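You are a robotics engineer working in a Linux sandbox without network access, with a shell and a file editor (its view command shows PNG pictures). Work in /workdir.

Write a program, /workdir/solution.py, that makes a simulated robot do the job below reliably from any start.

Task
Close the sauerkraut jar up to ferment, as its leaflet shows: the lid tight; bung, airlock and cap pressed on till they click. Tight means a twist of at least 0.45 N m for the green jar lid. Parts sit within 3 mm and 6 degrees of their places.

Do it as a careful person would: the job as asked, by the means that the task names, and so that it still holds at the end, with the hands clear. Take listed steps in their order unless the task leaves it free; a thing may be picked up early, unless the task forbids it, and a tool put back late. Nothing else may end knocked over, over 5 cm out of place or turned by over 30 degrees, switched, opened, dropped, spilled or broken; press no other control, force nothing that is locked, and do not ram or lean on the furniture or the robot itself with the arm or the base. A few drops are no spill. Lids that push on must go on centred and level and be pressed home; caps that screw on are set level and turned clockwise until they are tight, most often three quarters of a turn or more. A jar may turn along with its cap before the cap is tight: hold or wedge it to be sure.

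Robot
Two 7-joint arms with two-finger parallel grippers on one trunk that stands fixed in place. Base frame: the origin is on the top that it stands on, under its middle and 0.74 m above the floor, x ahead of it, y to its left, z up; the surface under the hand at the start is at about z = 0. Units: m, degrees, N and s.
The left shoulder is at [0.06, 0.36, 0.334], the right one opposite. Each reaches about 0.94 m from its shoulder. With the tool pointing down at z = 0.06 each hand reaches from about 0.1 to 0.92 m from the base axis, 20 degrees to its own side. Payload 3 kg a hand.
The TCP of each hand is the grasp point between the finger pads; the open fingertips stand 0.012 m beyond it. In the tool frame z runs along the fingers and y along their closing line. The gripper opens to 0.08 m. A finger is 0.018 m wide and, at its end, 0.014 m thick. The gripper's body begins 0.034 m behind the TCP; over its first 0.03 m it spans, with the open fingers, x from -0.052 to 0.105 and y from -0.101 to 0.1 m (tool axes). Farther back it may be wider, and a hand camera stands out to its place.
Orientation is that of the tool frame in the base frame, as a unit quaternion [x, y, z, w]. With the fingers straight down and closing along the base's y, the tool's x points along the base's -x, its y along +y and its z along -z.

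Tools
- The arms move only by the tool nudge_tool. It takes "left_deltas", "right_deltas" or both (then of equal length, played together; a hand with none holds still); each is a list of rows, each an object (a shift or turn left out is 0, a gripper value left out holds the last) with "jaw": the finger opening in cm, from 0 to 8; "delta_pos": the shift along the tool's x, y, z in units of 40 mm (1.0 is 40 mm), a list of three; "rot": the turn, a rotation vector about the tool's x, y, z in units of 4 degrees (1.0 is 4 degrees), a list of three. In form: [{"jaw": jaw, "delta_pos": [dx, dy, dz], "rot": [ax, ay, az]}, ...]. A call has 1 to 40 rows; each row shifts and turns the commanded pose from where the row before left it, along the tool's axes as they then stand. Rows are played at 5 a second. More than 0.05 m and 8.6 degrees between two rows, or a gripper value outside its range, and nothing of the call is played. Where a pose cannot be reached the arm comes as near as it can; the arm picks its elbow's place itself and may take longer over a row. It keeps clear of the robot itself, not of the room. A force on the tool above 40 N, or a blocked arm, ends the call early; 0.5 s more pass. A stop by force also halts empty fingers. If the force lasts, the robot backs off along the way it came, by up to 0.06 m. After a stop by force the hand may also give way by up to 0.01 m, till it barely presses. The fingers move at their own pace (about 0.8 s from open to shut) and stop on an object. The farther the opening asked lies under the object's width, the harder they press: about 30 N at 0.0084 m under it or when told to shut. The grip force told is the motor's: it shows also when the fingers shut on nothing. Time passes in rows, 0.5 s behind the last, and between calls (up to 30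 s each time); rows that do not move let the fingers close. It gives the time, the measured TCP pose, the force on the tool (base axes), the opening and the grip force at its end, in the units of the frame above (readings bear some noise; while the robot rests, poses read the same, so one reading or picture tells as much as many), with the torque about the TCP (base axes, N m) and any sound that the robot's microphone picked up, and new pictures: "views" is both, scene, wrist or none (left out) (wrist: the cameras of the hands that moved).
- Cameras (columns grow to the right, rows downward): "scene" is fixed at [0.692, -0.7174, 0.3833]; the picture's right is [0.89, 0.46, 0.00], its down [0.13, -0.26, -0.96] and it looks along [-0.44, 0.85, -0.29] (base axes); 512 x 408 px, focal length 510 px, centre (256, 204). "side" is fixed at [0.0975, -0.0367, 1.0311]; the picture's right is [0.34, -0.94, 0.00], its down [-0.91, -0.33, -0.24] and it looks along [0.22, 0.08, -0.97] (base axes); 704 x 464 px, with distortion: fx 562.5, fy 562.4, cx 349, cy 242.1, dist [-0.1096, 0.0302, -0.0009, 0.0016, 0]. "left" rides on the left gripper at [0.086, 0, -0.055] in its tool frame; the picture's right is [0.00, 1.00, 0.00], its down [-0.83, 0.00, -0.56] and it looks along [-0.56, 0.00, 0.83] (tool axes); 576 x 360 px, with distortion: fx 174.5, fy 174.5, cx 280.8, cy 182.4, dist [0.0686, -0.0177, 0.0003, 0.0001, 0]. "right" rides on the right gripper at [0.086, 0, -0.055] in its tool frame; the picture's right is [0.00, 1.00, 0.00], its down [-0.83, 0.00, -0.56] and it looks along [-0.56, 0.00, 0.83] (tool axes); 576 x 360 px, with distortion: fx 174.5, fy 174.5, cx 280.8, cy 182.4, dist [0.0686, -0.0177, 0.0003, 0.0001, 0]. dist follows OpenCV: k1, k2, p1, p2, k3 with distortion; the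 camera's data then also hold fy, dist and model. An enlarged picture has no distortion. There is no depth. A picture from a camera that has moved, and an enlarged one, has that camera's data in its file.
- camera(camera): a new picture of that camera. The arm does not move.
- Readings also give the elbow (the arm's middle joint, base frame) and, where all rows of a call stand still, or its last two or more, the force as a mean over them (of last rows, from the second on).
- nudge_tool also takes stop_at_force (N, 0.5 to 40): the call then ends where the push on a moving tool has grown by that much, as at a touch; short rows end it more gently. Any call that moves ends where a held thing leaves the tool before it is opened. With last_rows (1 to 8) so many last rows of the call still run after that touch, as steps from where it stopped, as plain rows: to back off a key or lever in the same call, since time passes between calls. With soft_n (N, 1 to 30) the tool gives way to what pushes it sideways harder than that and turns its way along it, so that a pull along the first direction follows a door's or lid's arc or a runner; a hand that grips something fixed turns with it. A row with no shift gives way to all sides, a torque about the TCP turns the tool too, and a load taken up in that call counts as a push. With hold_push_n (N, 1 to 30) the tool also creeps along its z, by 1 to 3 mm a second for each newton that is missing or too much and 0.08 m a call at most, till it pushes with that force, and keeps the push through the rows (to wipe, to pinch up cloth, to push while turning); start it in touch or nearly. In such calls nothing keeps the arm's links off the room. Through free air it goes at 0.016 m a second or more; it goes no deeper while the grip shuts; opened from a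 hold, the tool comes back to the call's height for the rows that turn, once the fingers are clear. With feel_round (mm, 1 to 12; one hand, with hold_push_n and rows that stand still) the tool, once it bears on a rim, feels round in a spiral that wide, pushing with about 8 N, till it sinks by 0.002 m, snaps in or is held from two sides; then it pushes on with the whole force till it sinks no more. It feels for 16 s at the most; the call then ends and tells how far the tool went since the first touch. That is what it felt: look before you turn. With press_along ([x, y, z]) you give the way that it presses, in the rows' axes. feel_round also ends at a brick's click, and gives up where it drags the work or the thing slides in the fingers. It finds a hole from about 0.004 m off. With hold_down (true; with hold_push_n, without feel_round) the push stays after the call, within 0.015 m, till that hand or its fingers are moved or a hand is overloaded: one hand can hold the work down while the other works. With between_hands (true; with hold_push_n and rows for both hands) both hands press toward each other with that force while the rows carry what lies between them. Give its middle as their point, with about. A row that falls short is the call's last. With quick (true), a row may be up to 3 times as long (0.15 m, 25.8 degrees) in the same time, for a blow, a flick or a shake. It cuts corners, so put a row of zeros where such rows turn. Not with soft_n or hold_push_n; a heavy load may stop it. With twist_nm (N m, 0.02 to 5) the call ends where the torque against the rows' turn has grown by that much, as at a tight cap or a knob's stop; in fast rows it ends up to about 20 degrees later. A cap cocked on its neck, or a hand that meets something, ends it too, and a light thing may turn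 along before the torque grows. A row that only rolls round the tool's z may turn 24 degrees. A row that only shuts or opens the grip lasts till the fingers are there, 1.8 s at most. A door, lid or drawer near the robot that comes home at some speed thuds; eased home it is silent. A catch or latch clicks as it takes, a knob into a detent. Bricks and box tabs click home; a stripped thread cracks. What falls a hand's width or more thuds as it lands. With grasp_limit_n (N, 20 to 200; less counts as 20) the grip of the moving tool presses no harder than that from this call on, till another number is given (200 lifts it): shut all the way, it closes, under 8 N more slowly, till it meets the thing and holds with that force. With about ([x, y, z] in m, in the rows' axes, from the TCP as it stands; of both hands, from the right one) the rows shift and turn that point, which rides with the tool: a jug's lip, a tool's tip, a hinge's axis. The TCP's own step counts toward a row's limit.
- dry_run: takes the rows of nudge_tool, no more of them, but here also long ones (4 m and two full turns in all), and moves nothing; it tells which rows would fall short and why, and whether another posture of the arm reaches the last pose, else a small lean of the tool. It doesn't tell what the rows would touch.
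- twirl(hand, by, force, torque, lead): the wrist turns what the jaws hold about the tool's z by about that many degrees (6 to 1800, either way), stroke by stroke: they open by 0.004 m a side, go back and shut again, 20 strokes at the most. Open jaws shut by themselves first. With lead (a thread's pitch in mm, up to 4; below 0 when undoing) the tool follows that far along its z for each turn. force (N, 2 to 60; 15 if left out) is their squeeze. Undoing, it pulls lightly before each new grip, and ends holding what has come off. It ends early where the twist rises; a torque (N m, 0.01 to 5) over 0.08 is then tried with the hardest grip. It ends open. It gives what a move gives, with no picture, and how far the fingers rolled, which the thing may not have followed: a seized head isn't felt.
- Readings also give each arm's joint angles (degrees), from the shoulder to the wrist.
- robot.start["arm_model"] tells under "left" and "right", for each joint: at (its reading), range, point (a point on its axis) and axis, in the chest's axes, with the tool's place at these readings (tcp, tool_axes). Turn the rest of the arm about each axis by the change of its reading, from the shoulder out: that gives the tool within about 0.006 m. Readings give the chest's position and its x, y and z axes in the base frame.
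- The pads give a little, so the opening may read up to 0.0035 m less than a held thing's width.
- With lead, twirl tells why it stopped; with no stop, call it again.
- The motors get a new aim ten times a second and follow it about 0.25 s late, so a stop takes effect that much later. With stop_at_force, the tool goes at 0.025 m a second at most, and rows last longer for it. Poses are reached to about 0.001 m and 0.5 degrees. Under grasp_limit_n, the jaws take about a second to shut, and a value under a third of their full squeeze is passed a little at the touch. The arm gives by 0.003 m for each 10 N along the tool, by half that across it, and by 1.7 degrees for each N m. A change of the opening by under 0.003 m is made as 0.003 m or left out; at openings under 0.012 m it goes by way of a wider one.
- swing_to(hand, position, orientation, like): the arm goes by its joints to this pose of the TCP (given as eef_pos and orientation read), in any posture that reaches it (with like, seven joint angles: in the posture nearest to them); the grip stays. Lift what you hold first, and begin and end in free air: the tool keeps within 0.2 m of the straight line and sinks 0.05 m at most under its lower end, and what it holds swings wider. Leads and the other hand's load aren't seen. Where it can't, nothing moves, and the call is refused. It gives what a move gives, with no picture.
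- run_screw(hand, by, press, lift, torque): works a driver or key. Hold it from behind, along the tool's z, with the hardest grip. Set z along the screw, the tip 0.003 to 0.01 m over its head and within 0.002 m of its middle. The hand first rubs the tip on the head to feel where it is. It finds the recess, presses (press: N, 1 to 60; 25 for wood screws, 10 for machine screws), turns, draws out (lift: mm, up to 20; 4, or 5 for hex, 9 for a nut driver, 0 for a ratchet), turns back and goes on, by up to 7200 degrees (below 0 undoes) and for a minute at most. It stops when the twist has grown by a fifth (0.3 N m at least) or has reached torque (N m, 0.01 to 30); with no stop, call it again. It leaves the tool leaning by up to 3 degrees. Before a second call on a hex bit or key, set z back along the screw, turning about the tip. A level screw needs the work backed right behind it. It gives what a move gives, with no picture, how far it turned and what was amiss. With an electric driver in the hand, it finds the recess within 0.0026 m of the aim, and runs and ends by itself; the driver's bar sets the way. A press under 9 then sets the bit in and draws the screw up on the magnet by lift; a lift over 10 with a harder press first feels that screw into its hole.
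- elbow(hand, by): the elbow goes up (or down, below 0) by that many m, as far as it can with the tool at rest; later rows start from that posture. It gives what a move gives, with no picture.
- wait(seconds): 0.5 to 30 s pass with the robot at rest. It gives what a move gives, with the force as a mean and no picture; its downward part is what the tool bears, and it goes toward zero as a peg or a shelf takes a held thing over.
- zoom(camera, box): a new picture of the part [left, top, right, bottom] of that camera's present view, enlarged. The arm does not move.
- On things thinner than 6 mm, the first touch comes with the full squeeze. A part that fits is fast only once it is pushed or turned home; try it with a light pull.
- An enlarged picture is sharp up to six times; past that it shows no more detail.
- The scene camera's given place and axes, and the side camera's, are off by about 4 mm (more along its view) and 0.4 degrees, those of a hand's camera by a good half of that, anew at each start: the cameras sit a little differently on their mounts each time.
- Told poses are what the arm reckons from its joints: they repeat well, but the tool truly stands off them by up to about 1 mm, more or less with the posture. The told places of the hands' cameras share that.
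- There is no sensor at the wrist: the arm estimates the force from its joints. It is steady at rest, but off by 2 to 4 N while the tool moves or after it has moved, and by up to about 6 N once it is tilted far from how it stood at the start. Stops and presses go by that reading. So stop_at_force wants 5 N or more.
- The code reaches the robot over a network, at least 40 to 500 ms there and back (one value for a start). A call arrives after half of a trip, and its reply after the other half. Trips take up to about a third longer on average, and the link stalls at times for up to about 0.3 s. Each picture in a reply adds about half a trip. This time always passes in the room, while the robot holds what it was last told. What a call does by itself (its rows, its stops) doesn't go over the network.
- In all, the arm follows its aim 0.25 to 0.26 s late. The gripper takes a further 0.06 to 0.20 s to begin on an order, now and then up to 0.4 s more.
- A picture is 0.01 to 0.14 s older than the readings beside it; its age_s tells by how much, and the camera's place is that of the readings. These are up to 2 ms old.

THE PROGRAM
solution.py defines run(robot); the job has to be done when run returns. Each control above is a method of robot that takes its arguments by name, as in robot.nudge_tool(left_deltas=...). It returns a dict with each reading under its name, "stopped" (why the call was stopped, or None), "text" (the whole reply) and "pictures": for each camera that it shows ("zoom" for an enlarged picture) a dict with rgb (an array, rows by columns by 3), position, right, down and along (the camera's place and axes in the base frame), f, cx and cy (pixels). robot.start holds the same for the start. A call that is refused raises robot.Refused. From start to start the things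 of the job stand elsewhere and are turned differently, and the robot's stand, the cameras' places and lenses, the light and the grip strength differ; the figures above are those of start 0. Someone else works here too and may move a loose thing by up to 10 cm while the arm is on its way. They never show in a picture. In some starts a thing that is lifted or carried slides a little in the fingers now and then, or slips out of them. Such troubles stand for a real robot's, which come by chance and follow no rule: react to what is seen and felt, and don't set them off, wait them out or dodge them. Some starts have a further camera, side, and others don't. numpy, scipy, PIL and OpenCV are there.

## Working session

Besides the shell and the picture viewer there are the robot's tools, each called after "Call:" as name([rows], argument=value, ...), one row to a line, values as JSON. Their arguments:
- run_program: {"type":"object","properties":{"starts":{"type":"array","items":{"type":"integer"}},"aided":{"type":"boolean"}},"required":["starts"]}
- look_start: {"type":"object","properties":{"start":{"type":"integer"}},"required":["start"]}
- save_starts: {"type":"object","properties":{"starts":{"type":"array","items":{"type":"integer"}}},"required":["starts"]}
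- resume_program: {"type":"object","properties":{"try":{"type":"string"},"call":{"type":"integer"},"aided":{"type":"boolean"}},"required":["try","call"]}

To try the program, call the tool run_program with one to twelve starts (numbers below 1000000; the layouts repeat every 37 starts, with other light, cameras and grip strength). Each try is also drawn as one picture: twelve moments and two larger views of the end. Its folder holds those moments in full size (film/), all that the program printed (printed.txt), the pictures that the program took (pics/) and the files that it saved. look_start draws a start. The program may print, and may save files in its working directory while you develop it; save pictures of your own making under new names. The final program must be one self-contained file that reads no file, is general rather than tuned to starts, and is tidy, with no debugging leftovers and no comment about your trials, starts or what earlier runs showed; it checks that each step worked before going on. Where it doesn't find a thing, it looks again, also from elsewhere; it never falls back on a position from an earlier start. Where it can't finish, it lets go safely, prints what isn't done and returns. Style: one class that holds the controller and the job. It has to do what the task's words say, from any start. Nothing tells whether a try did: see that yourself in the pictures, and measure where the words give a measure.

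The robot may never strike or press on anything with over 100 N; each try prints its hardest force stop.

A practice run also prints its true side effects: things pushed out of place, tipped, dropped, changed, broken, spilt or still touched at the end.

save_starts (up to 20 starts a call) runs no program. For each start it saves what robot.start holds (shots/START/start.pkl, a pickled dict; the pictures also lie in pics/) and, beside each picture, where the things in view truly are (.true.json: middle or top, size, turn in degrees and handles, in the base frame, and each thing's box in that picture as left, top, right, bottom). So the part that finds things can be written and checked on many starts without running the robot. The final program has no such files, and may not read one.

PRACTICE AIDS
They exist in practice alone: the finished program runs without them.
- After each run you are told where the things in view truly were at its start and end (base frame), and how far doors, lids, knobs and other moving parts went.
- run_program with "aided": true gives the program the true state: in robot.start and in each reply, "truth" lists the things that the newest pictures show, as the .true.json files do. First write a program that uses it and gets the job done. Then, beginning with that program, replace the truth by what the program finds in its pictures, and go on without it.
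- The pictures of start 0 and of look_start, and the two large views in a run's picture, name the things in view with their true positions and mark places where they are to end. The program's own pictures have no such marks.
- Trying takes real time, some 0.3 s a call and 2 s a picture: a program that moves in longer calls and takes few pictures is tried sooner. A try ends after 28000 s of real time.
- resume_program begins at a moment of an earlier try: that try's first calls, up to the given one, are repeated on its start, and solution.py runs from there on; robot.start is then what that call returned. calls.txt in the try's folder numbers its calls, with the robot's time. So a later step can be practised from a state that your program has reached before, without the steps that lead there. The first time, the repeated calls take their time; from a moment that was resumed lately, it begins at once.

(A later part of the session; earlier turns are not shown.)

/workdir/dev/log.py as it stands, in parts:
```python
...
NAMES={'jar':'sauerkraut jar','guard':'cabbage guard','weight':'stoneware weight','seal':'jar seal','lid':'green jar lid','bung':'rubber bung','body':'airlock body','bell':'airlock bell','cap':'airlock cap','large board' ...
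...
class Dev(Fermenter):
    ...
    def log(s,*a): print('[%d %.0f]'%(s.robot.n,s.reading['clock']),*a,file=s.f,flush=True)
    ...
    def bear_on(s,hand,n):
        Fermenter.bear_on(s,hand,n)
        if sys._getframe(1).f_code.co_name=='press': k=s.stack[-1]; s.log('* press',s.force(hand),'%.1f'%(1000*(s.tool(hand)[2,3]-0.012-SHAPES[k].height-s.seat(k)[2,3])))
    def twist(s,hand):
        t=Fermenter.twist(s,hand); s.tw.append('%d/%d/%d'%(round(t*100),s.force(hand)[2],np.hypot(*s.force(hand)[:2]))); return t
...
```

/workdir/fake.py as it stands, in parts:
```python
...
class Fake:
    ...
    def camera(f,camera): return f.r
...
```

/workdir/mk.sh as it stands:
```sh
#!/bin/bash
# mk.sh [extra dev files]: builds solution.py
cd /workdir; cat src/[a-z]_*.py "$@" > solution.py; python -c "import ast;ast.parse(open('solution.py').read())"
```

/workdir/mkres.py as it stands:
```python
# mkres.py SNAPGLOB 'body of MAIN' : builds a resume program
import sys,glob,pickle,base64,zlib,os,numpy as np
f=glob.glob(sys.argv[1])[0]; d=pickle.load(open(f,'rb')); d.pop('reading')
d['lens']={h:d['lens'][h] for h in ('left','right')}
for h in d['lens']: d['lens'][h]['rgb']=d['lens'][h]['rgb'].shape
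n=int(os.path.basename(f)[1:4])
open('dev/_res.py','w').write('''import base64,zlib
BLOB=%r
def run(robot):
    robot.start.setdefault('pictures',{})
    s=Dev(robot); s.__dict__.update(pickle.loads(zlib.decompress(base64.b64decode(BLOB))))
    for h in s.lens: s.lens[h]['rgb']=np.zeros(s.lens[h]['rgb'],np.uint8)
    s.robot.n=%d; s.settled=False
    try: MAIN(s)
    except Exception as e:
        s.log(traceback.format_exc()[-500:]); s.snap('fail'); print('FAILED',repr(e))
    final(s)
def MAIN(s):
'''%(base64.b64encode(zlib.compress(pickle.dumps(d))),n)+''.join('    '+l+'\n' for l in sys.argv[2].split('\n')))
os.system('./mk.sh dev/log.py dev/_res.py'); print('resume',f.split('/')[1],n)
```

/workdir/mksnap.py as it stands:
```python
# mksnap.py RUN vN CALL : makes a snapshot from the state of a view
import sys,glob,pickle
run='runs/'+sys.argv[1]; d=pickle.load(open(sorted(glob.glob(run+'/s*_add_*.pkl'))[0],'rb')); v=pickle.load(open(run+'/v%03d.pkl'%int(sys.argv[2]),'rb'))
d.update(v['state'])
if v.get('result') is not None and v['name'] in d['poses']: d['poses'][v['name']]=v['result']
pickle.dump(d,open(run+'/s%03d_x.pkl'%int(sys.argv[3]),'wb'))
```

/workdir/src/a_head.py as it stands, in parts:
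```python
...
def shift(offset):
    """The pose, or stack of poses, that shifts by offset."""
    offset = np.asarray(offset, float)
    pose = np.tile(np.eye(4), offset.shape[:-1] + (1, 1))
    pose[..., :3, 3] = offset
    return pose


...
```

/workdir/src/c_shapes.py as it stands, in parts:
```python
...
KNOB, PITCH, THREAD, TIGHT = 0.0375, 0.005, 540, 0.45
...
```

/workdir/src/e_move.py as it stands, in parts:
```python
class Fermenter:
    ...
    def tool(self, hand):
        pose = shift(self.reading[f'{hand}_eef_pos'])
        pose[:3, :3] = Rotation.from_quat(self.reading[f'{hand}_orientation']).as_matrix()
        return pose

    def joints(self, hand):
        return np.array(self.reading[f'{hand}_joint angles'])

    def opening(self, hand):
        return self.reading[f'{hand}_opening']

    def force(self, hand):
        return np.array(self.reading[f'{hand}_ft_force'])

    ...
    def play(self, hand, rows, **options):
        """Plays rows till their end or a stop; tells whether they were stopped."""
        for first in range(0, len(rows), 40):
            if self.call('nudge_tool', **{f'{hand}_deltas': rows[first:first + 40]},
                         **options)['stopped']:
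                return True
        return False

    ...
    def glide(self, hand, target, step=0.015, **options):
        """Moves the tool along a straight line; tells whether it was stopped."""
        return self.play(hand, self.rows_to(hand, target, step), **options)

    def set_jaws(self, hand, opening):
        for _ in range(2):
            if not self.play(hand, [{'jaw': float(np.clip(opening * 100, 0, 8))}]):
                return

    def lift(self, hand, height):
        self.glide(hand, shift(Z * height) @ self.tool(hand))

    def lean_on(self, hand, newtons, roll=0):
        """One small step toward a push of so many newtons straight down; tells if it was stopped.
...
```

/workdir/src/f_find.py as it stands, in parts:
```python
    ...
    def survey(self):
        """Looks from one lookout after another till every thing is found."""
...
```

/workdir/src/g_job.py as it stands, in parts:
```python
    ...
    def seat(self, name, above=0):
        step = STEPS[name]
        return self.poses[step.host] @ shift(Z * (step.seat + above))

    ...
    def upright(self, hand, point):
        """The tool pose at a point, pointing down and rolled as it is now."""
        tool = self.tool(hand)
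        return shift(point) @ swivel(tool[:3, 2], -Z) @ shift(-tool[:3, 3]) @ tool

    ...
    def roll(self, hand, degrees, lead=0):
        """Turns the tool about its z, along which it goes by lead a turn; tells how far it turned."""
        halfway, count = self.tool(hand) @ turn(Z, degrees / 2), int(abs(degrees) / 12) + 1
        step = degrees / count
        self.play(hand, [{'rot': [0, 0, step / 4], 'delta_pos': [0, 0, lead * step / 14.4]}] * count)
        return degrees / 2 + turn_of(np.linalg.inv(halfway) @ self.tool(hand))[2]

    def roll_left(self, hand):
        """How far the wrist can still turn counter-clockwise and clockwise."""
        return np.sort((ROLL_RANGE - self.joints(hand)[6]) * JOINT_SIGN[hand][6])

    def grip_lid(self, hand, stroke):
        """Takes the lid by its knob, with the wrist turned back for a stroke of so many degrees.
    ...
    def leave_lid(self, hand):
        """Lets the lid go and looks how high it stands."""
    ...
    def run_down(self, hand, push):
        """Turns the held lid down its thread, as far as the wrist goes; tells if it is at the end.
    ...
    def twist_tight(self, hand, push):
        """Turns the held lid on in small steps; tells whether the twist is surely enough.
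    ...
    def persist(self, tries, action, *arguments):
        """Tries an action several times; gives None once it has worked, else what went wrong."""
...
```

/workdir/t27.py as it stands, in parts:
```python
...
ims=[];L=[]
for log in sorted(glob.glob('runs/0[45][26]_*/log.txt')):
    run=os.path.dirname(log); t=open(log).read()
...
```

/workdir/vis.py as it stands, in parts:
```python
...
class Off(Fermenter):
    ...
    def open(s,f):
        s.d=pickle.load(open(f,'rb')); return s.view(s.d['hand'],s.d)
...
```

```bash
cd /workdir; grep -H -B3 -A1 "passed its limit" runs/04[7-9]*/log.txt runs/05*/log.txt runs/06[0-2]*/log.txt | sed 's/nudge_tool//; s/.press_along[^]]*]//; s/runs\///; s/\/log.txt//; s/the force on the tool passed its limit/LIM/' | cut -c1-330 | head -70; ls runs | tail -40 | tr '\n' ' '
```

```text
047_start1-[201 271]   roll cmd 6.4 lag 0.19 F [-4.8  3.5 19.4] T [0.65, -0.56, 0.07] [-0.2 -1.2 -0.1] 
047_start1-[202 271]   roll cmd 7.2 lag 0.22 F [-5.2  2.4 18.5] T [0.35, -0.43, 0.04] [ 0.3 -1.3  0.1] 
047_start1-[203 272]   roll cmd 8.0 lag 0.25 F [-7.   7.  29.4] T [0.67, -0.56, -0.06] [ 0.6 -1.2  0.1] 
047_start1:[204 273]     left {} stopped in row 1 (left hand): LIM a [] F [ 1.2 -1.5  0. ] T [0.32, 0.34, 0.13] at [285.3  52.3 139.3]
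047_start1-[204 273]   roll cmd 8.8 lag -0.08 F [ 1.2 -1.5  0. ] T [0.32, 0.34, 0.13] [ 0.3 -1.6  0.1] STOP
--
049_start1-[211 278]    12.0 lag 0.25 [ 1.8 -2.6 15.3] [-0.12, 0.69, 0.42] [ 0.7 -1.7 -1.9] 
049_start1-[212 278] jar 29 rel 339
049_start1-[213 280] push 27 12.0 lag -0.00 [-8.   3.8 35. ] [0.31, -0.54, -0.37] [ 0.8 -2.1 -2.2] 
049_start1:[214 280]     left {} stopped in row 1 (left hand): LIM a [] F [-0.2 -1.   0.2] T [0.29, -0.12, 0.09] at [285.   50.7 142.2]
049_start1-[214 280]    12.8 lag 0.80 [-0.2 -1.   0.2] [0.29, -0.12, 0.09] [ 0.6 -2.1 -2.3] STOP
--
050_start1-[212 282]    10.4 lag 1.11 [-2.6  1.3 29.4] [0.41, 0.08, 0.78] [ 0.   0.3 -0.7] [ 0.1 -0.2] 
050_start1-[213 282]    11.2 lag 0.93 [-1.7 -0.4 24.9] [0.32, -0.01, 0.55] [-0.2  0.3 -0.7] [ 0.1 -0.2] 
050_start1-[214 284]    12.0 lag 1.04 [-1.6  1.1 28.2] [0.29, 0.01, 0.72] [-0.2  0.2 -0.7] [ 0.1 -0.3] 
050_start1:[215 285]     left {} stopped in row 2 (left hand): LIM a [] F [ 0.4 -1.4  1.1] T [0.3, -0.17, 0.2] at [284.9  53.9 139.1]
050_start1-[215 285]    12.8 lag 1.33 [ 0.4 -1.4  1.1] [0.3, -0.17, 0.2] [ 0.   0.3 -0.7] [0.3 0. ] STOP
--
052_start1-[197 284] v50 seen_on_seat lid OK sup 0.91 fill 0.60 at [284.5  52.8 123.8] tilt 0.3 err [ 0.5 -0.2 -0.2] 0 0.2s
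052_start1-[197 284] * off seat lid True [ 0.1 -0.4  1.1]
052_start1-[198 284] * grip lid 8 jar 48 rel 313
052_start1:[222 311]     left {} stopped in row 2 (left hand): LIM a [] F [1.3 1.6 3.6] T [0.47, 0.41, 0.0] at [284.9  52.3 139.2]
052_start1-[223 311] * TWIST False 12 8/26/1 13/26/2 12/27/2 9/22/1 0/26/0 -1/27/2 7/22/1 4/25/1 13/28/2 17/17/3 5/25/1 0/25/1 z 139.2 jar 47 rel 330
--
052_start2-[277 387] === add body
052_start2-[281 392] v66 inspect body OK sup 0.78 fill 0.79 at [258.7 -23.4  17.9] tilt 89.8 err [-0.3 -0.4 -0.1] 90 0.9s
052_start2-[281 392] take body right tcp [ 0. -0. 67.] tilt 45 open 0.047799999999999995 [ 40.   20.4   3.3 133.7  34.4  63.9  22. ]
052_start2:[284 399]    swing_to right {'hand': 'right'} stopped (right hand): LIM at 41 N ( [] F [ 0.2 -1.7  1. ] T [0.23, 0.08, 0.18] at [296.5 -26.7  95.5]
052_start2:[284 399] * TROUBLE Trouble('stopped (right hand): LIM at 41 N (the readings are from after the stop); the commanded pose is now the measured one') 
052_start2-[285 399] !! MOVED guard [0.25, 0.058, 0.097] 0 -> [0.246, 0.061, 0.097] 0
--
055_start2-[307 393] * off seat lid True [ 0.2 -0.5  0.2]
055_start2-[311 398] * PEEK v17 [ 1.9 -0.2] 0.86 0.90 [ 2. -1.]
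055_start2-[314 402] * grip lid 0 jar 71 rel 145
055_start2:[355 447]     left {} stopped in row 2 (left hand): LIM a [] F [ 1.2 -0.8 -0.1] T [0.01, 0.42, 0.06] at [249.7  63.6 139.5]
055_start2-[356 447] * TWIST False 30 3/25/0 12/24/0 -1/24/0 -5/32/3 3/29/1 -10/17/3 5/26/1 -2/24/1 -4/32/4 10/19/2 8/17/5 0/23/3 z 139.5 jar 71 rel 191
--
056_start21-[247 426] take bung right tcp [ 0.8 -2.9 -1. ] tilt 135 open 0.0292 [  8.4  16.7  24.7 141.5 109.7  26.5  28. ]
056_start21-[251 464] v55 take bung OK sup 0.87 fill 0.69 at [447.5 -64.   13.1] tilt 179.8 err [-0.5  0.   0.1] 180 0.1s
056_start21-[256 476] held 0.0118 14.4
056_start21:[259 490]     right {'stop_at_force': 6} stopped in row 31 (right hand): LIM [] F [-1.1 -1.7 -2.3] T [0.31, -0.06, -0.1] at [ 352.7 -430.5   25.9]
056_start21-[259 490] * let go [ 427.5 -107.1  105.1]
--
056_start31-[201 247] !! MOVED weight [0.285, 0.111, 0.098] 0 -> [0.318, 0.092, 0.1] 2
056_start31-[201 247] !! MOVED body [0.309, 0.041, 0.018] 90 -> [0.086, 0.055, 0.018] 90
056_start31-[201 247] !! GUARD [3. 8.]
056_start31:[201 248]     left {} stopped in row 2 (left hand): LIM a [] F [ 0.4  0.7 -1.3] T [0.17, 0.04, -0.12] at [296.9 104.  156.3]
056_start31-[201 248] * run down False 229 17/12/4 8/9/1 13/11/1 -10/10/1 0/10/0 10/10/2 13/13/4 3/11/1 11/10/2 22/11/1 10/10/1 -9/13/3 -3/10/4 -1/14/3 6/13/2 4/12/2 12/11/1 16/10/2 9/10/2 -12/-1/0
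--
058_start31-[201 247] !! MOVED weight [0.285, 0.111, 0.098] 0 -> [0.318, 0.092, 0.1] 2
058_start31-[201 247] !! MOVED body [0.309, 0.041, 0.018] 90 -> [0.086, 0.055, 0.018] 90
058_start31-[201 247] !! GUARD [3. 8.]
058_start31:[201 248]     left {} stopped in row 2 (left hand): LIM a [] F [ 0.4  0.7 -1.3] T [0.17, 0.04, -0.12] at [296.9 103.8 156.1]
058_start31-[201 248] * [  56.7  -15.1  -11.3  167.6   -7.7   23.7 -181.9] [296.9 103.8 156.1] [ 0.4  0.7 -1.3] [0.17, 0.04, -0.12] 0.028 0.8 [[314, 83, 60, -154.0], [317, 91, 99, -145.0], [314, 81, 128, -28.0], [86, 55, 18, -77.0]]
--
059_start31-[284 340] !! MOVED weight [0.285, 0.112, 0.098] 0 -> [0.279, 0.112, 0.099] 1
059_start31-[284 340] !! MOVED body [0.309, 0.041, 0.018] 90 -> [0.3, -0.007, 0.018] 90
059_start31-[284 340] !! GUARD [-9. -3.]
059_start31:[284 341] stopped in row 2 (left hand): LIM at 112 N (the readings are from after the stop); the commanded pose is now the measured one
059_start31-[285 342] stopped in row 2 (left hand): the force on the tool changed by as much as was asked; the commanded pose now lies on the row's line, as far along as the tool got
044_start0 045_start0 046_start1 046_start3 046_start4 047_start1 048_start1 049_start1 050_start1 051_start3 052_start1 052_start11 052_start2 052_start21 053_start2 054_start2 055_start2 056_start11 056_start13 056_start21 056_start31 057_start31 058_start31 059_start31 060_start13 061_start31 062_start31 063_start1 063_start31 063_start5 063_start8 064_start8 065_start8 066_start8 067_start0 067_start1 067_start6 067_start7 067_start8 067_start9 
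```

```bash
cd /workdir; grep -n "seen_on_seat lid" runs/067_start7/log.txt | cut -c1-80; python mksnap.py 067_start7 53 196; cat > /tmp/m.txt <<'EOF'
hand='left'
def tr():
    s.robot.camera(camera='scene'); T=s.robot.truth; return [np.int32(np.round(np.array(T[NAMES[k]]['centre'])*1000)).tolist()+[T[NAMES[k]]['yaw']] for k in ('jar','lid','seal','guard') if NAMES[k] in T]
def rows(step,n): return [{'rot': [0, 0, step / 4], 'delta_pos': [0, 0, PITCH * step / 14.4]}] * n
def osc(tag,push,step,calls):
    for k in range(calls):
        s.bear_on(hand,push+2)
        st=s.play(hand,(rows(-step,10)+rows(step,10))*2)
        s.log(tag,k,s.force(hand),s.twist(hand),'%.1f'%(1000*s.tool(hand)[2,3]),s.joints(hand)[6],s.reading['stopped'] or '')
    s.log(tr())
s.tw=[]
s.log(tr(),s.joints(hand))
for k in range(5): s.lean_on(hand,18,0.8); s.log(s.force(hand),s.twist(hand),s.reading['stopped'])
osc('end',18,0.8,10)
osc('still',18,0.0,5)
s.play(hand,rows(-8,10))
osc('mid',18,0.8,10)
EOF
python mkres.py 'runs/067_start7/s196_x.pkl' "$(cat /tmp/m.txt)"
```

```text
76:[159 228] v48 seen_on_seat lid OK sup 0.88 fill 0.60 at [340.7   4.5 131. ] t
82:[183 266] v51 seen_on_seat lid OK sup 0.90 fill 0.60 at [340.5   4.3 126.4] t
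89:[209 305] v53 seen_on_seat lid OK sup 0.89 fill 0.60 at [340.8   4.7 123.4] t
95:[234 336] v55 seen_on_seat lid OK sup 0.89 fill 0.60 at [341.1   5.3 123.4] t
resume 067_start7 196
```

Call:
resume_program(try="067_start7", call=196, aided=true)

```text
start 7: the program ran to its end; ended at 526 s after 41 calls; force stops 0; side effects: kraut lid is still touched; picture: runs/068_start7/film.png
truly, at the start (base frame, m): sauerkraut jar middle [0.341, 0.004, 0.059], turned 24.0 degrees; cabbage guard middle [0.26, 0.408, 0.023], turned -10.0 degrees; stoneware weight middle [0.256, 0.263, 0.024], turned 89.0 degrees; jar seal middle [0.433, 0.356, 0.012], turned 123.0 degrees; airlock bell middle [0.397, -0.148, 0.027], turned -90.0 degrees; green jar lid middle [0.363, 0.181, 0.028], turned -98.0 degrees; rubber bung middle [0.332, -0.125, 0.022], turned 76.0 degrees; airlock body middle [0.494, -0.169, 0.018], turned 3.0 degrees; airlock cap middle [0.3, -0.274, 0.014], turned -119.0 degrees; fermenting jar leaflet middle [0.618, -0.071, 0.133], turned -96.0 degrees; airlock board middle [0.355, -0.19, 0.017], turned -90.0 degrees; jar parts board middle [0.312, 0.248, 0.005], turned -98.0 degrees
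truly, at the end (base frame, m): sauerkraut jar middle [0.342, 0.003, 0.059], turned 24.0 degrees; cabbage guard middle [0.341, 0.004, 0.097], turned 48.0 degrees; stoneware weight middle [0.341, 0.003, 0.098], turned 105.0 degrees; jar seal middle [0.342, 0.004, 0.117], turned 98.0 degrees; airlock bell middle [0.397, -0.148, 0.027], turned -90.0 degrees; green jar lid middle [0.342, 0.003, 0.125], turned 158.0 degrees; rubber bung middle [0.332, -0.125, 0.022], turned 76.0 degrees; airlock body middle [0.494, -0.169, 0.018], turned 3.0 degrees; airlock cap middle [0.3, -0.274, 0.014], turned -119.0 degrees; airlock board middle [0.355, -0.19, 0.017], turned -90.0 degrees; jar parts board middle [0.312, 0.248, 0.005], turned -98.0 degrees; fermenting jar leaflet middle [0.618, -0.071, 0.133], turned -96.0 degrees
```

```bash
cd /workdir; cat runs/068_start7/log.txt | cut -c1-260
```

```text
[197 292] [[341, 3, 59, 24.0], [341, 3, 124, 77.0], [342, 4, 117, 98.0], [340, 4, 97, 48.0]] [  -1.8    7.    52.   146.2  -11.2   30.1 -113. ]
[198 293] [ 3.9 -0.5 13.4] 0.33 None
[199 294] [-0.6  1.6 17.7] 0.27 None
[200 295] [-1.   1.4 17.1] 0.37 None
[201 296] [-0.9  0.  17.2] 0.34 None
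[202 298] [-1.3  2.8 20.5] 0.38 None
[203 298] !! GUARD [-2.  0.]
[203 306] end 0 [-1.5  2.2 20.3] 0.31 141.8 -116.2 
[204 315] end 1 [-2.  -1.4 19.9] 0.37 141.8 -116.8 
[205 324] end 2 [-3.1 -0.6 19.4] 0.15 141.8 -116.7 
[206 333] end 3 [-1.8  1.5 19.5] 0.23 141.8 -116.7 
[207 341] end 4 [-1.6 -1.1 18.5] 0.37 141.8 -117.1 
[208 350] end 5 [-1.3 -0.3 19.3] 0.26 141.8 -117.1 
[209 359] end 6 [-2.1 -1.3 19.9] 0.06 141.8 -116.8 
[210 367] end 7 [-3.4  3.8 18.6] 0.23 141.8 -117.3 
[211 376] end 8 [-2.7 -0.1 19.4] 0.26 141.8 -117.3 
[212 385] end 9 [-2.8 -1.  18.2] 0.23 141.9 -117.1 
[213 385] [[342, 3, 59, 24.0], [342, 3, 124, 77.0], [342, 4, 117, 98.0], [341, 3, 97, 48.0]]
[214 394] still 0 [-2.5 -0.9 18.3] 0.15 141.9 -117.1 
[215 403] still 1 [-2.2 -0.8 18.2] 0.12 141.9 -117.2 
[216 412] still 2 [-2.  -0.7 18.2] 0.07 141.9 -117.2 
[217 420] still 3 [-1.8 -0.9 17.8] 0.07 141.9 -117.1 
[221 432] still 4 [-0.3 -1.9 19.3] 0.16 141.8 -117.3 
[222 432] [[342, 3, 59, 24.0], [342, 3, 124, 77.0], [343, 4, 117, 98.0], [341, 3, 97, 48.0]]
[224 444] mid 0 [ 0.6 -1.7 19.4] 0.15 142.9 -40.0 
[225 453] mid 1 [-0.9 -1.1 17.5] 0.27 142.9 -40.2 
[228 464] mid 2 [-1.  -2.  20.7] 0.12 142.9 -40.1 
[229 473] mid 3 [-0.9  0.2 22.6] 0.25 142.9 -40.5 
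[230 482] mid 4 [ 0.1  0.  21.5] 0.19 142.9 -40.4 
[231 490] mid 5 [ 0.2  0.3 22.7] 0.23 142.9 -40.2 
[232 499] mid 6 [-0.2  1.2 22.8] 0.27 142.9 -40.4 
[233 508] mid 7 [-0.9  2.  21.7] 0.37 143.0 -40.2 
[234 517] mid 8 [-0.5 -1.  21.7] 0.28 142.9 -40.6 
[235 525] mid 9 [-1.7  0.4 22.8] 0.31 142.9 -40.4 
[236 525] [[342, 3, 59, 24.0], [342, 3, 125, 158.0], [342, 4, 117, 98.0], [341, 4, 97, 48.0]]
[237 525] FINAL guard [-1  1 97] t0 weight [-1  0 98] t0 seal [  0   1 117] t0 lid [  0   0 125] t0 bung [ -10 -128   22] t0 body [ 152 -172   18] t91 bell [  55 -151   27] t0 cap [ -42 -277   14] t23
```

```bash
cd /workdir; python mksnap.py 067_start7 53 200; cat > /tmp/m.txt <<'EOF'
hand='left'
def tr():
    s.robot.camera(camera='scene'); T=s.robot.truth; return [np.int32(np.round(np.array(T[NAMES[k]]['centre'])*1000)).tolist()+[T[NAMES[k]]['yaw']] for k in ('jar','lid','seal','guard') if NAMES[k] in T]
s.tw=[]
s.log(s.force(hand),s.tool(hand)[:3,3]*1000,s.opening(hand),s.joints(hand))
s.lean_on(hand,26,0.8); s.log(s.reading['text'])
s.log(tr(),s.joints(hand))
EOF
python mkres.py 'runs/067_start7/s200_x.pkl' "$(cat /tmp/m.txt)"; sed -n 194,203p runs/067_start7/calls.txt
```

```text
resume 067_start7 200
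194 286.8 s nudge_tool
195 287.9 s nudge_tool
196 292.7 s nudge_tool
197 293.8 s nudge_tool
198 295.0 s nudge_tool
199 296.1 s nudge_tool
200 297.2 s nudge_tool
201 298.6 s nudge_tool
202 298.8 s camera
203 299.9 s nudge_tool
```

Call:
resume_program(try="067_start7", call=200, aided=true)

```text
start 7: the program ran to its end; ended at 298 s after 3 calls; force stops 0; side effects: kraut lid is still touched; picture: runs/069_start7/film.png
truly, at the start (base frame, m): sauerkraut jar middle [0.341, 0.004, 0.059], turned 24.0 degrees; cabbage guard middle [0.26, 0.408, 0.023], turned -10.0 degrees; stoneware weight middle [0.256, 0.263, 0.024], turned 89.0 degrees; jar seal middle [0.433, 0.356, 0.012], turned 123.0 degrees; airlock bell middle [0.397, -0.148, 0.027], turned -90.0 degrees; green jar lid middle [0.363, 0.181, 0.028], turned -98.0 degrees; rubber bung middle [0.332, -0.125, 0.022], turned 76.0 degrees; airlock body middle [0.494, -0.169, 0.018], turned 3.0 degrees; airlock cap middle [0.3, -0.274, 0.014], turned -119.0 degrees; fermenting jar leaflet middle [0.618, -0.071, 0.133], turned -96.0 degrees; airlock board middle [0.355, -0.19, 0.017], turned -90.0 degrees; jar parts board middle [0.312, 0.248, 0.005], turned -98.0 degrees
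truly, at the end (base frame, m): sauerkraut jar middle [0.341, 0.003, 0.059], turned 24.0 degrees; cabbage guard middle [0.34, 0.004, 0.097], turned 48.0 degrees; stoneware weight middle [0.34, 0.003, 0.098], turned 104.0 degrees; airlock bell middle [0.397, -0.148, 0.027], turned -90.0 degrees; green jar lid middle [0.341, 0.003, 0.124], turned 74.0 degrees; rubber bung middle [0.332, -0.125, 0.022], turned 76.0 degrees; airlock body middle [0.494, -0.169, 0.018], turned 3.0 degrees; airlock cap middle [0.3, -0.274, 0.014], turned -119.0 degrees; airlock board middle [0.355, -0.19, 0.017], turned -90.0 degrees; jar parts board middle [0.312, 0.248, 0.005], turned -98.0 degrees; fermenting jar leaflet middle [0.618, -0.071, 0.133], turned -96.0 degrees
```

```bash
cd /workdir; cat runs/069_start7/log.txt | cut -c1-260
```

```text
[200 296] [-0.4 -1.3 22.1] [341.4   4.2 141.8] 0.0464 [  -2.4    7.1   52.6  146.2  -11.4   29.9 -116.9]
[201 297] clock: 297.4
left_eef_pos: [0.3413, 0.0042, 0.1418]
left_orientation: [1.0, 0.024, 0.003, -0.001]
left_ft_force: [-1.1, -0.3, 24.7]
left_torque: [0.52, 0.08, 0.48]
left_opening: 0.0464
left_grip_force: 34.6
left_joint angles: [-2.3, 7.1, 52.5, 146.3, -11.9, 29.8, -117.0]
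left_elbow: [0.1509, 0.2979, 0.6411]
right_eef_pos: [0.2463, -0.7588, 0.3644]
right_orientation: [0.172, 0.985, 0.002, 0.0]
right_ft_force: [-0.8, -1.6, -1.1]
right_torque: [0.1, -0.12, 0.01]
right_opening: 0.08
right_grip_force: 0.1
right_joint angles: [-64.9, -19.9, -0.1, 134.9, 0.1, 65.2, -45.2]
right_elbow: [0.0471, -0.3329, 0.6591]
left joints allow a turn about the tool's z of: [120.0, -240.0]
chest position: [-0.0, -0.0001, 0.334]
chest axes: [[1.0, 0.0, 0.0003], [0.0, 1.0, 0.0], [-0.0003, 0.0, 1.0]]
[202 297] [[341, 3, 59, 24.0], [341, 3, 124, 74.0], [340, 4, 97, 48.0]] [  -2.3    7.1   52.5  146.3  -11.9   29.8 -117. ]
[203 297] FINAL guard [-1  1 97] t0 weight [-1  0 98] t0 lid [  0   0 124] t0 bung [  -9 -128   22] t0 body [ 153 -172   18] t91 bell [  56 -151   27] t0 cap [ -41 -277   14] t23
```

```bash
cd /workdir; grep -h -A1 "take lid" runs/067*/log.txt | grep -v " v[0-9]" | head -0; for d in runs/067_*; do echo $d $(grep -A3 "take lid" $d/log.txt | grep held); done; python mksnap.py 067_start7 53 209; cat > /tmp/m.txt <<'EOF'
hand='left'
def tr():
    s.robot.camera(camera='scene'); T=s.robot.truth; return [np.int32(np.round(np.array(T[NAMES[k]]['centre'])*1000)).tolist()+[T[NAMES[k]]['yaw']] for k in ('jar','lid','seal','guard') if NAMES[k] in T]
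s.yaws=lambda: ''
oc=s.call
def call(control,**a):
    r=oc(control,**a)
    if r['stopped'] and 'limit' in r['stopped']: s.log('!!!!',r['stopped'][:100],a)
    return r
s.call=call
s.log(tr())
knob=s.poses['lid'][:3,3]+KNOB*Z
s.grip_lid(hand,90)
for k in range(22):
    s.bear_on(hand,18); back=20+s.random.uniform(0,20); t=s.roll(hand,-back,PITCH)
    s.glide(hand, shift(Z * s.force(hand)[2] * 0.00025) @ s.tool(hand), 0.003); knob[:2]=s.tool(hand)[:2,3]
    s.set_jaws(hand,0.06); s.glide(hand,s.upright(hand,knob+0.003*Z)); s.roll(hand,s.random.uniform(-15,15)-(s.roll_left(hand).sum()<0)*10); s.glide(hand,s.upright(hand,knob+0.0004*Z),0.004); s.set_jaws(hand,0)
    s.thread_left=-t-5
    s.run_down(hand,12); s.twist_tight(hand,13)
s.log(tr())
EOF
python mkres.py 'runs/067_start7/s209_x.pkl' "$(cat /tmp/m.txt)"
```

```text
runs/067_start0 [142 192] held 0.047 29.8
runs/067_start1 [177 229] held 0.0464 36.9
runs/067_start6 [176 284] held 0.0475 31.1
runs/067_start7 [144 210] held 0.046 36.7
runs/067_start8 [165 269] held 0.046 27.8
runs/067_start9 [140 176] held 0.047 31.2
resume 067_start7 209
```

Call:
resume_program(try="067_start7", call=209, aided=true)

```text
start 7: the program ran to its end; ended at 862 s after 461 calls; force stops 3, the hardest at 161 N; side effects: kraut lid is still touched; picture: runs/070_start7/film.png
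truly, at the start (base frame, m): sauerkraut jar middle [0.341, 0.004, 0.059], turned 24.0 degrees; cabbage guard middle [0.26, 0.408, 0.023], turned -10.0 degrees; stoneware weight middle [0.256, 0.263, 0.024], turned 89.0 degrees; jar seal middle [0.433, 0.356, 0.012], turned 123.0 degrees; airlock bell middle [0.397, -0.148, 0.027], turned -90.0 degrees; green jar lid middle [0.363, 0.181, 0.028], turned -98.0 degrees; rubber bung middle [0.332, -0.125, 0.022], turned 76.0 degrees; airlock body middle [0.494, -0.169, 0.018], turned 3.0 degrees; airlock cap middle [0.3, -0.274, 0.014], turned -119.0 degrees; fermenting jar leaflet middle [0.618, -0.071, 0.133], turned -96.0 degrees; airlock board middle [0.355, -0.19, 0.017], turned -90.0 degrees; jar parts board middle [0.312, 0.248, 0.005], turned -98.0 degrees
truly, at the end (base frame, m): sauerkraut jar middle [0.343, -0.007, 0.059], turned 14.0 degrees; cabbage guard middle [0.342, -0.004, 0.097], turned 38.0 degrees; stoneware weight middle [0.342, -0.005, 0.098], turned 95.0 degrees; airlock bell middle [0.397, -0.148, 0.027], turned -90.0 degrees; green jar lid middle [0.343, -0.007, 0.123], turned 63.0 degrees; rubber bung middle [0.332, -0.125, 0.022], turned 76.0 degrees; airlock body middle [0.494, -0.169, 0.018], turned 3.0 degrees; airlock cap middle [0.3, -0.274, 0.014], turned -119.0 degrees; airlock board middle [0.355, -0.19, 0.017], turned -90.0 degrees; jar parts board middle [0.312, 0.248, 0.005], turned -98.0 degrees; fermenting jar leaflet middle [0.618, -0.071, 0.133], turned -96.0 degrees
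```

```bash
cd /workdir; grep -v "run down" runs/070_start7/log.txt | cut -c1-300
```

```text
[210 305] [[341, 4, 59, 24.0], [341, 4, 124, 74.0], [340, 4, 97, 48.0]]
[210 305] * grip lid 0 
[244 348] !! GUARD [-2.  0.]
[246 352] * TWIST False 14 23/19/4 29/22/5 38/22/0 60/23/0 59/26/1 42/26/2 51/23/1 59/24/3 45/24/4 53/25/3 19/22/3 11/23/1 z 139.9 
[266 376] * TWIST True 7 23/13/0 23/17/3 22/19/2 43/21/1 65/24/3 60/24/2 84/24/2 z 141.9 
[283 397] * TWIST True 5 30/11/1 42/15/1 54/21/4 72/23/2 91/23/1 z 141.8 
[300 418] * TWIST True 5 43/12/1 45/17/1 62/17/2 69/19/3 68/22/1 z 142.1 
[325 447] * TWIST True 13 20/16/5 40/20/3 29/20/3 22/24/1 46/24/1 28/26/2 40/24/3 47/25/1 64/25/0 50/23/1 72/25/0 109/25/0 z 140.9 
[345 471] * TWIST True 9 21/11/1 42/12/1 40/16/3 38/18/4 56/19/0 48/22/2 63/22/2 65/25/3 73/25/0 z 142.1 
[363 493] * TWIST True 6 38/10/0 29/15/0 39/17/1 51/20/1 67/22/3 73/25/4 z 142.1 
[383 517] * TWIST True 7 32/12/3 34/15/3 46/17/1 45/21/3 61/21/1 69/24/2 81/25/1 z 140.8 
[399 537] * TWIST True 3 57/10/2 74/15/1 89/18/1 z 142.2 
[418 559] * TWIST True 6 33/12/1 37/17/2 23/21/5 46/21/4 69/22/2 81/21/1 z 142.1 
[438 584] * TWIST True 6 36/15/4 40/16/2 45/19/2 51/22/2 77/24/2 75/22/1 z 142.3 
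[458 607] * TWIST True 8 16/9/4 52/7/3 61/18/1 57/20/1 40/23/2 60/23/2 67/22/1 73/25/1 z 141.9 
[476 629] * TWIST True 6 28/10/3 39/16/4 52/20/3 58/19/3 55/21/3 85/23/1 z 141.8 
[492 649] * TWIST True 3 63/12/3 53/17/0 74/20/2 z 142.5 
[513 674] * TWIST True 9 29/10/2 26/15/3 38/17/1 53/22/2 61/21/2 51/24/2 63/25/2 63/24/3 78/24/2 z 142.0 
[530 695] * TWIST True 5 27/9/2 17/14/1 57/15/2 55/19/2 84/21/1 z 141.7 
[547 716]    nudge_tool left {} stopped in row 2 (left hand): the force on the tool passed its limit a [] F [-1.2 -1.   1.6] T [0.33, 0.05, 0.08] at [339.7   4.  142.1]
[547 716] !!!! stopped in row 2 (left hand): the force on the tool passed its limit at 86 N (the readings are from  {'left_deltas': [{'delta_pos': [0.005634496042499566, 0.0014187570958257704, 0.01921585059242743], 'rot': [0, 0, 0.1]}, {'delta_pos': [0.005634496042499566, 0.0014187570958257704, 0.01
[547 716] * TWIST False 2 31/12/3 18/15/3 z 142.1 
[572 745] * TWIST True 8 28/15/3 38/15/2 30/16/3 35/22/2 34/22/3 42/21/3 66/24/0 85/24/1 z 141.8 
[591 768] * TWIST True 6 13/9/4 35/11/4 25/16/1 51/18/1 65/22/3 75/24/1 z 141.8 
[616 797] !! GUARD [-2.  3.]
[616 798]    nudge_tool left {} stopped in row 2 (left hand): the force on the tool passed its limit a [] F [ 0.4 -0.2  1.1] T [0.23, 0.06, 0.31] at [339.2   3.2 139.6]
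[616 798] !!!! stopped in row 2 (left hand): the force on the tool passed its limit at 161 N (the readings are from {'left_deltas': [{'delta_pos': [-0.0002002210516793099, 0.00018177410254917385, 0.005766794292337066], 'rot': [0, 0, 0.1]}, {'delta_pos': [-0.0002002210516793099, 0.0001817741025491738
[616 798] * TWIST False 10 24/11/2 17/15/4 25/14/2 16/18/1 30/13/3 44/19/1 46/21/2 50/21/2 46/24/3 50/23/1 z 139.6 
[640 828]    nudge_tool left {} stopped in row 2 (left hand): the force on the tool passed its limit a [] F [-3.1  1.9  4.9] T [-0.06, -0.32, 0.11] at [340.5   1.  141.6]
[640 828] !!!! stopped in row 2 (left hand): the force on the tool passed its limit at 97 N (the readings are from  {'left_deltas': [{'delta_pos': [0.00169250818257425, 0.00200379176138346, 0.011363183292805794], 'rot': [0, 0, 0.1]}, {'delta_pos': [0.00169250818257425, 0.00200379176138346, 0.0113631
[640 828] * TWIST False 4 43/9/4 48/14/3 19/19/2 30/20/4 z 141.6 
[652 841] !! GUARD [0. 3.]
[668 861] * TWIST True 11 37/10/0 37/19/4 37/21/5 27/20/3 31/21/3 53/22/3 56/23/2 61/25/2 54/24/0 63/24/2 75/24/1 z 141.8 
[669 861] [[343, -7, 59, 14.0], [343, -7, 123, 63.0], [342, -4, 97, 38.0]]
[670 861] FINAL guard [-1  3 97] t0 weight [-1  2 98] t0 lid [  0   0 123] t0 bung [ -11 -118   22] t0 body [ 151 -162   18] t91 bell [  54 -141   27] t0 cap [ -43 -267   14] t23
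```

```bash
cd /workdir; ls -l --time-style=full-iso runs/069_start7/log.txt runs/070_start7/solution.py runs/070_start7/log.txt runs/070_start7/film.png runs/068_start7/solution.py runs/068_start7/film.png dev/_res.py; python -c "import mujoco; print(mujoco.__version__)"; grep -n "KNOB" src_old4/*.py src_old3/*.py | cut -c1-170
```

```text
-rw-r--r-- 1 agent agent    4208 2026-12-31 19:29:59.629892001 +0000 dev/_res.py
-rw-r--r-- 1 agent agent 1584780 1970-01-01 00:00:00.000000000 +0000 runs/068_start7/film.png
-rw-r--r-- 1 agent agent   90374 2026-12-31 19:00:25.439499322 +0000 runs/068_start7/solution.py
-rw-r--r-- 1 agent agent    1202 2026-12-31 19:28:07.626848911 +0000 runs/069_start7/log.txt
-rw-r--r-- 1 agent agent 1442377 1970-01-01 00:00:00.000000000 +0000 runs/070_start7/film.png
-rw-r--r-- 1 agent agent    4901 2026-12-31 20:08:06.766950103 +0000 runs/070_start7/log.txt
-rw-r--r-- 1 agent agent   90529 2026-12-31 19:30:22.206911969 +0000 runs/070_start7/solution.py
3.10.0
```

```bash
cd /workdir; grep -rl "hardest" runs --include=*.txt | head -20; grep -rh -o "stops so far: [0-9]*, the hardest at [0-9]* N" runs --include=*.txt | sort | uniq -c | sort -k9 -n | tail; python - <<'EOF'
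import pickle,glob
for run in ('046_start1','046_start3','052_start1','055_start2','052_start21','056_start21','067_start1','067_start7'):
    fs=sorted(glob.glob('runs/%s/s*.pkl'%run))
    for f in fs[-1:]:
        d=pickle.load(open(f,'rb')); print(f,[l for l in d['reading']['text'].split('\n') if 'hardest' in l])
EOF
```

```text
runs/013_start15/printed.txt
runs/007_start15/printed.txt
runs/026_start4/log.txt
runs/058_start31/printed.txt
runs/032_start0/log.txt
     29 stops so far: 1, the hardest at 40 N
      9 stops so far: 1, the hardest at 45 N
      1 stops so far: 1, the hardest at 48 N
      1 stops so far: 1, the hardest at 52 N
      1 stops so far: 1, the hardest at 344 N
runs/046_start1/s603_take_cap.pkl ['stops so far: 64, the hardest at 59 N']
runs/046_start3/s732_add_bell.pkl ['stops so far: 1, the hardest at 71 N']
runs/052_start1/s377_take_cap.pkl ['stops so far: 1, the hardest at 44 N']
runs/052_start21/s234_add_bung.pkl []
runs/056_start21/s391_add_cap.pkl ['stops so far: 1, the hardest at 40 N']
runs/067_start1/s405_take_cap.pkl ['stops so far: 1, the hardest at 119 N']
runs/067_start7/s328_add_body.pkl ['stops so far: 1, the hardest at 155 N']
```

```bash
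cd /workdir; grep -n -A14 "def grip_lid" src_old4/g_job.py; cat > dev/exp.py <<'EOF'
def MAIN(s):
    s.survey()
    for k in ('guard','weight','seal'):
        if s.persist(8,s.add,k): return
    s.screw_on=lambda h: None
    if s.persist(8,s.add,'lid'): return
    hand=s.hand; s.poses['lid']=s.seat('lid',0.0075)
    def rel():
        s.robot.camera(camera='scene'); T=s.robot.truth; return T[NAMES['jar']]['yaw']-T[NAMES['lid']]['yaw'],T[NAMES['lid']]['yaw'],np.subtract(T[NAMES['guard']]['centre'],T[NAMES['jar']]['centre'])[:2]*1000
    s.yaws=lambda: ''
    oc=s.call; hits=[]
    def call(control,**a):
        r=oc(control,**a)
        if r['stopped'] and 'limit' in r['stopped']: hits.append((sys._getframe(3).f_code.co_name,int(r['stopped'].split('limit at ')[1].split()[0])))
        return r
    s.call=call
    rel0=rel()[0]
    s.grip_lid(hand,600); s.run_down(hand,11); s.leave_lid(hand)
    s.grip_lid(hand,300); s.thread_left-=25; s.run_down(hand,11); s.leave_lid(hand)
    s.grip_lid(hand,0); first=s.random.integers(4)+int(rel0)
    for k in range(16):
        var=(k+first)%4
        s.glide(hand, shift(Z * max(s.force(hand)[2],0) * 0.00025) @ s.tool(hand), 0.003); base=np.array([*s.tool(hand)[:2,3],s.seat('lid')[2,3]+0.0004])
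        s.play(hand,[{'jaw':6.6}],grasp_limit_n=20 if var==3 else 200); s.glide(hand,s.upright(hand,base+0.042*Z))
        s.roll(hand,s.roll_left(hand).mean()+s.random.uniform(-40,0))
        if var in (0,3): s.glide(hand,s.upright(hand,base+0.0375*Z),0.004); s.set_jaws(hand,0)
        else:
            if var==1: s.set_jaws(hand,0.055)
            s.glide(hand,s.upright(hand,base+0.0355*Z),0.004); s.glide(hand,s.upright(hand,base+0.0325*Z),0.001)
            if var==1: s.set_jaws(hand,0)
        r,ly,_=rel(); s.thread_left=(rel0+180-r+180)%360-180; tl=s.thread_left; T=s.tool(hand)
        ga=(np.degrees(np.arctan2(T[1,1],T[0,1]))-ly)%180; op=s.opening(hand); gf=s.reading[hand+'_grip_force']
        hits.clear(); s.run_down(hand,12); z0=s.tool(hand)[2,3]; ok=s.twist_tight(hand,13); z1=s.tool(hand)[2,3]; n=len(s.tw)
        r,_,g=rel(); end=(r-rel0-180+180)%360-180
        s.bear_on(hand,20); s.roll(hand,-20-s.random.uniform(0,15),PITCH)
        s.log('@ var',var,'ga %.0f op %.1f gf %.0f tl %.0f'%(ga,op*1000,gf,tl),ok,'n',n,'end %.0f'%end,'slip %.1f'%((z0-z1)*1000),'g',g,hits)
    s.play(hand,[{'jaw':8}],grasp_limit_n=200); s.lift(hand,0.05)
EOF
./mk.sh dev/log.py dev/exp.py
```

```text
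358:    def grip_lid(self, hand, stroke):
359-        """Takes the lid by its knob, with the wrist turned back for a stroke of so many degrees."""
360-        for _ in range(2):
361-            back, ahead = self.roll_left(hand)
362-            self.roll(hand, max(back, (back + ahead - stroke) / 2), 20)
363-        knob = self.poses['lid'][:3, 3] + 0.0355 * Z
364-        self.glide(hand, self.upright(hand, knob + 0.02 * Z))
365-        self.glide(hand, self.upright(hand, knob), 0.004, stop_at_force=7)
366-        self.set_jaws(hand, 0)
367-        if not self.holds(hand, STEPS['lid'].holds[0, 1]):
368-            raise self.Trouble('the fingers did not close on the lid')
369-
370-    def leave_lid(self, hand):
371-        """Lets the lid go and looks how high it stands."""
372-        self.glide(hand, shift(Z * self.force(hand)[2] * 0.00025) @ self.tool(hand), 0.003)
```

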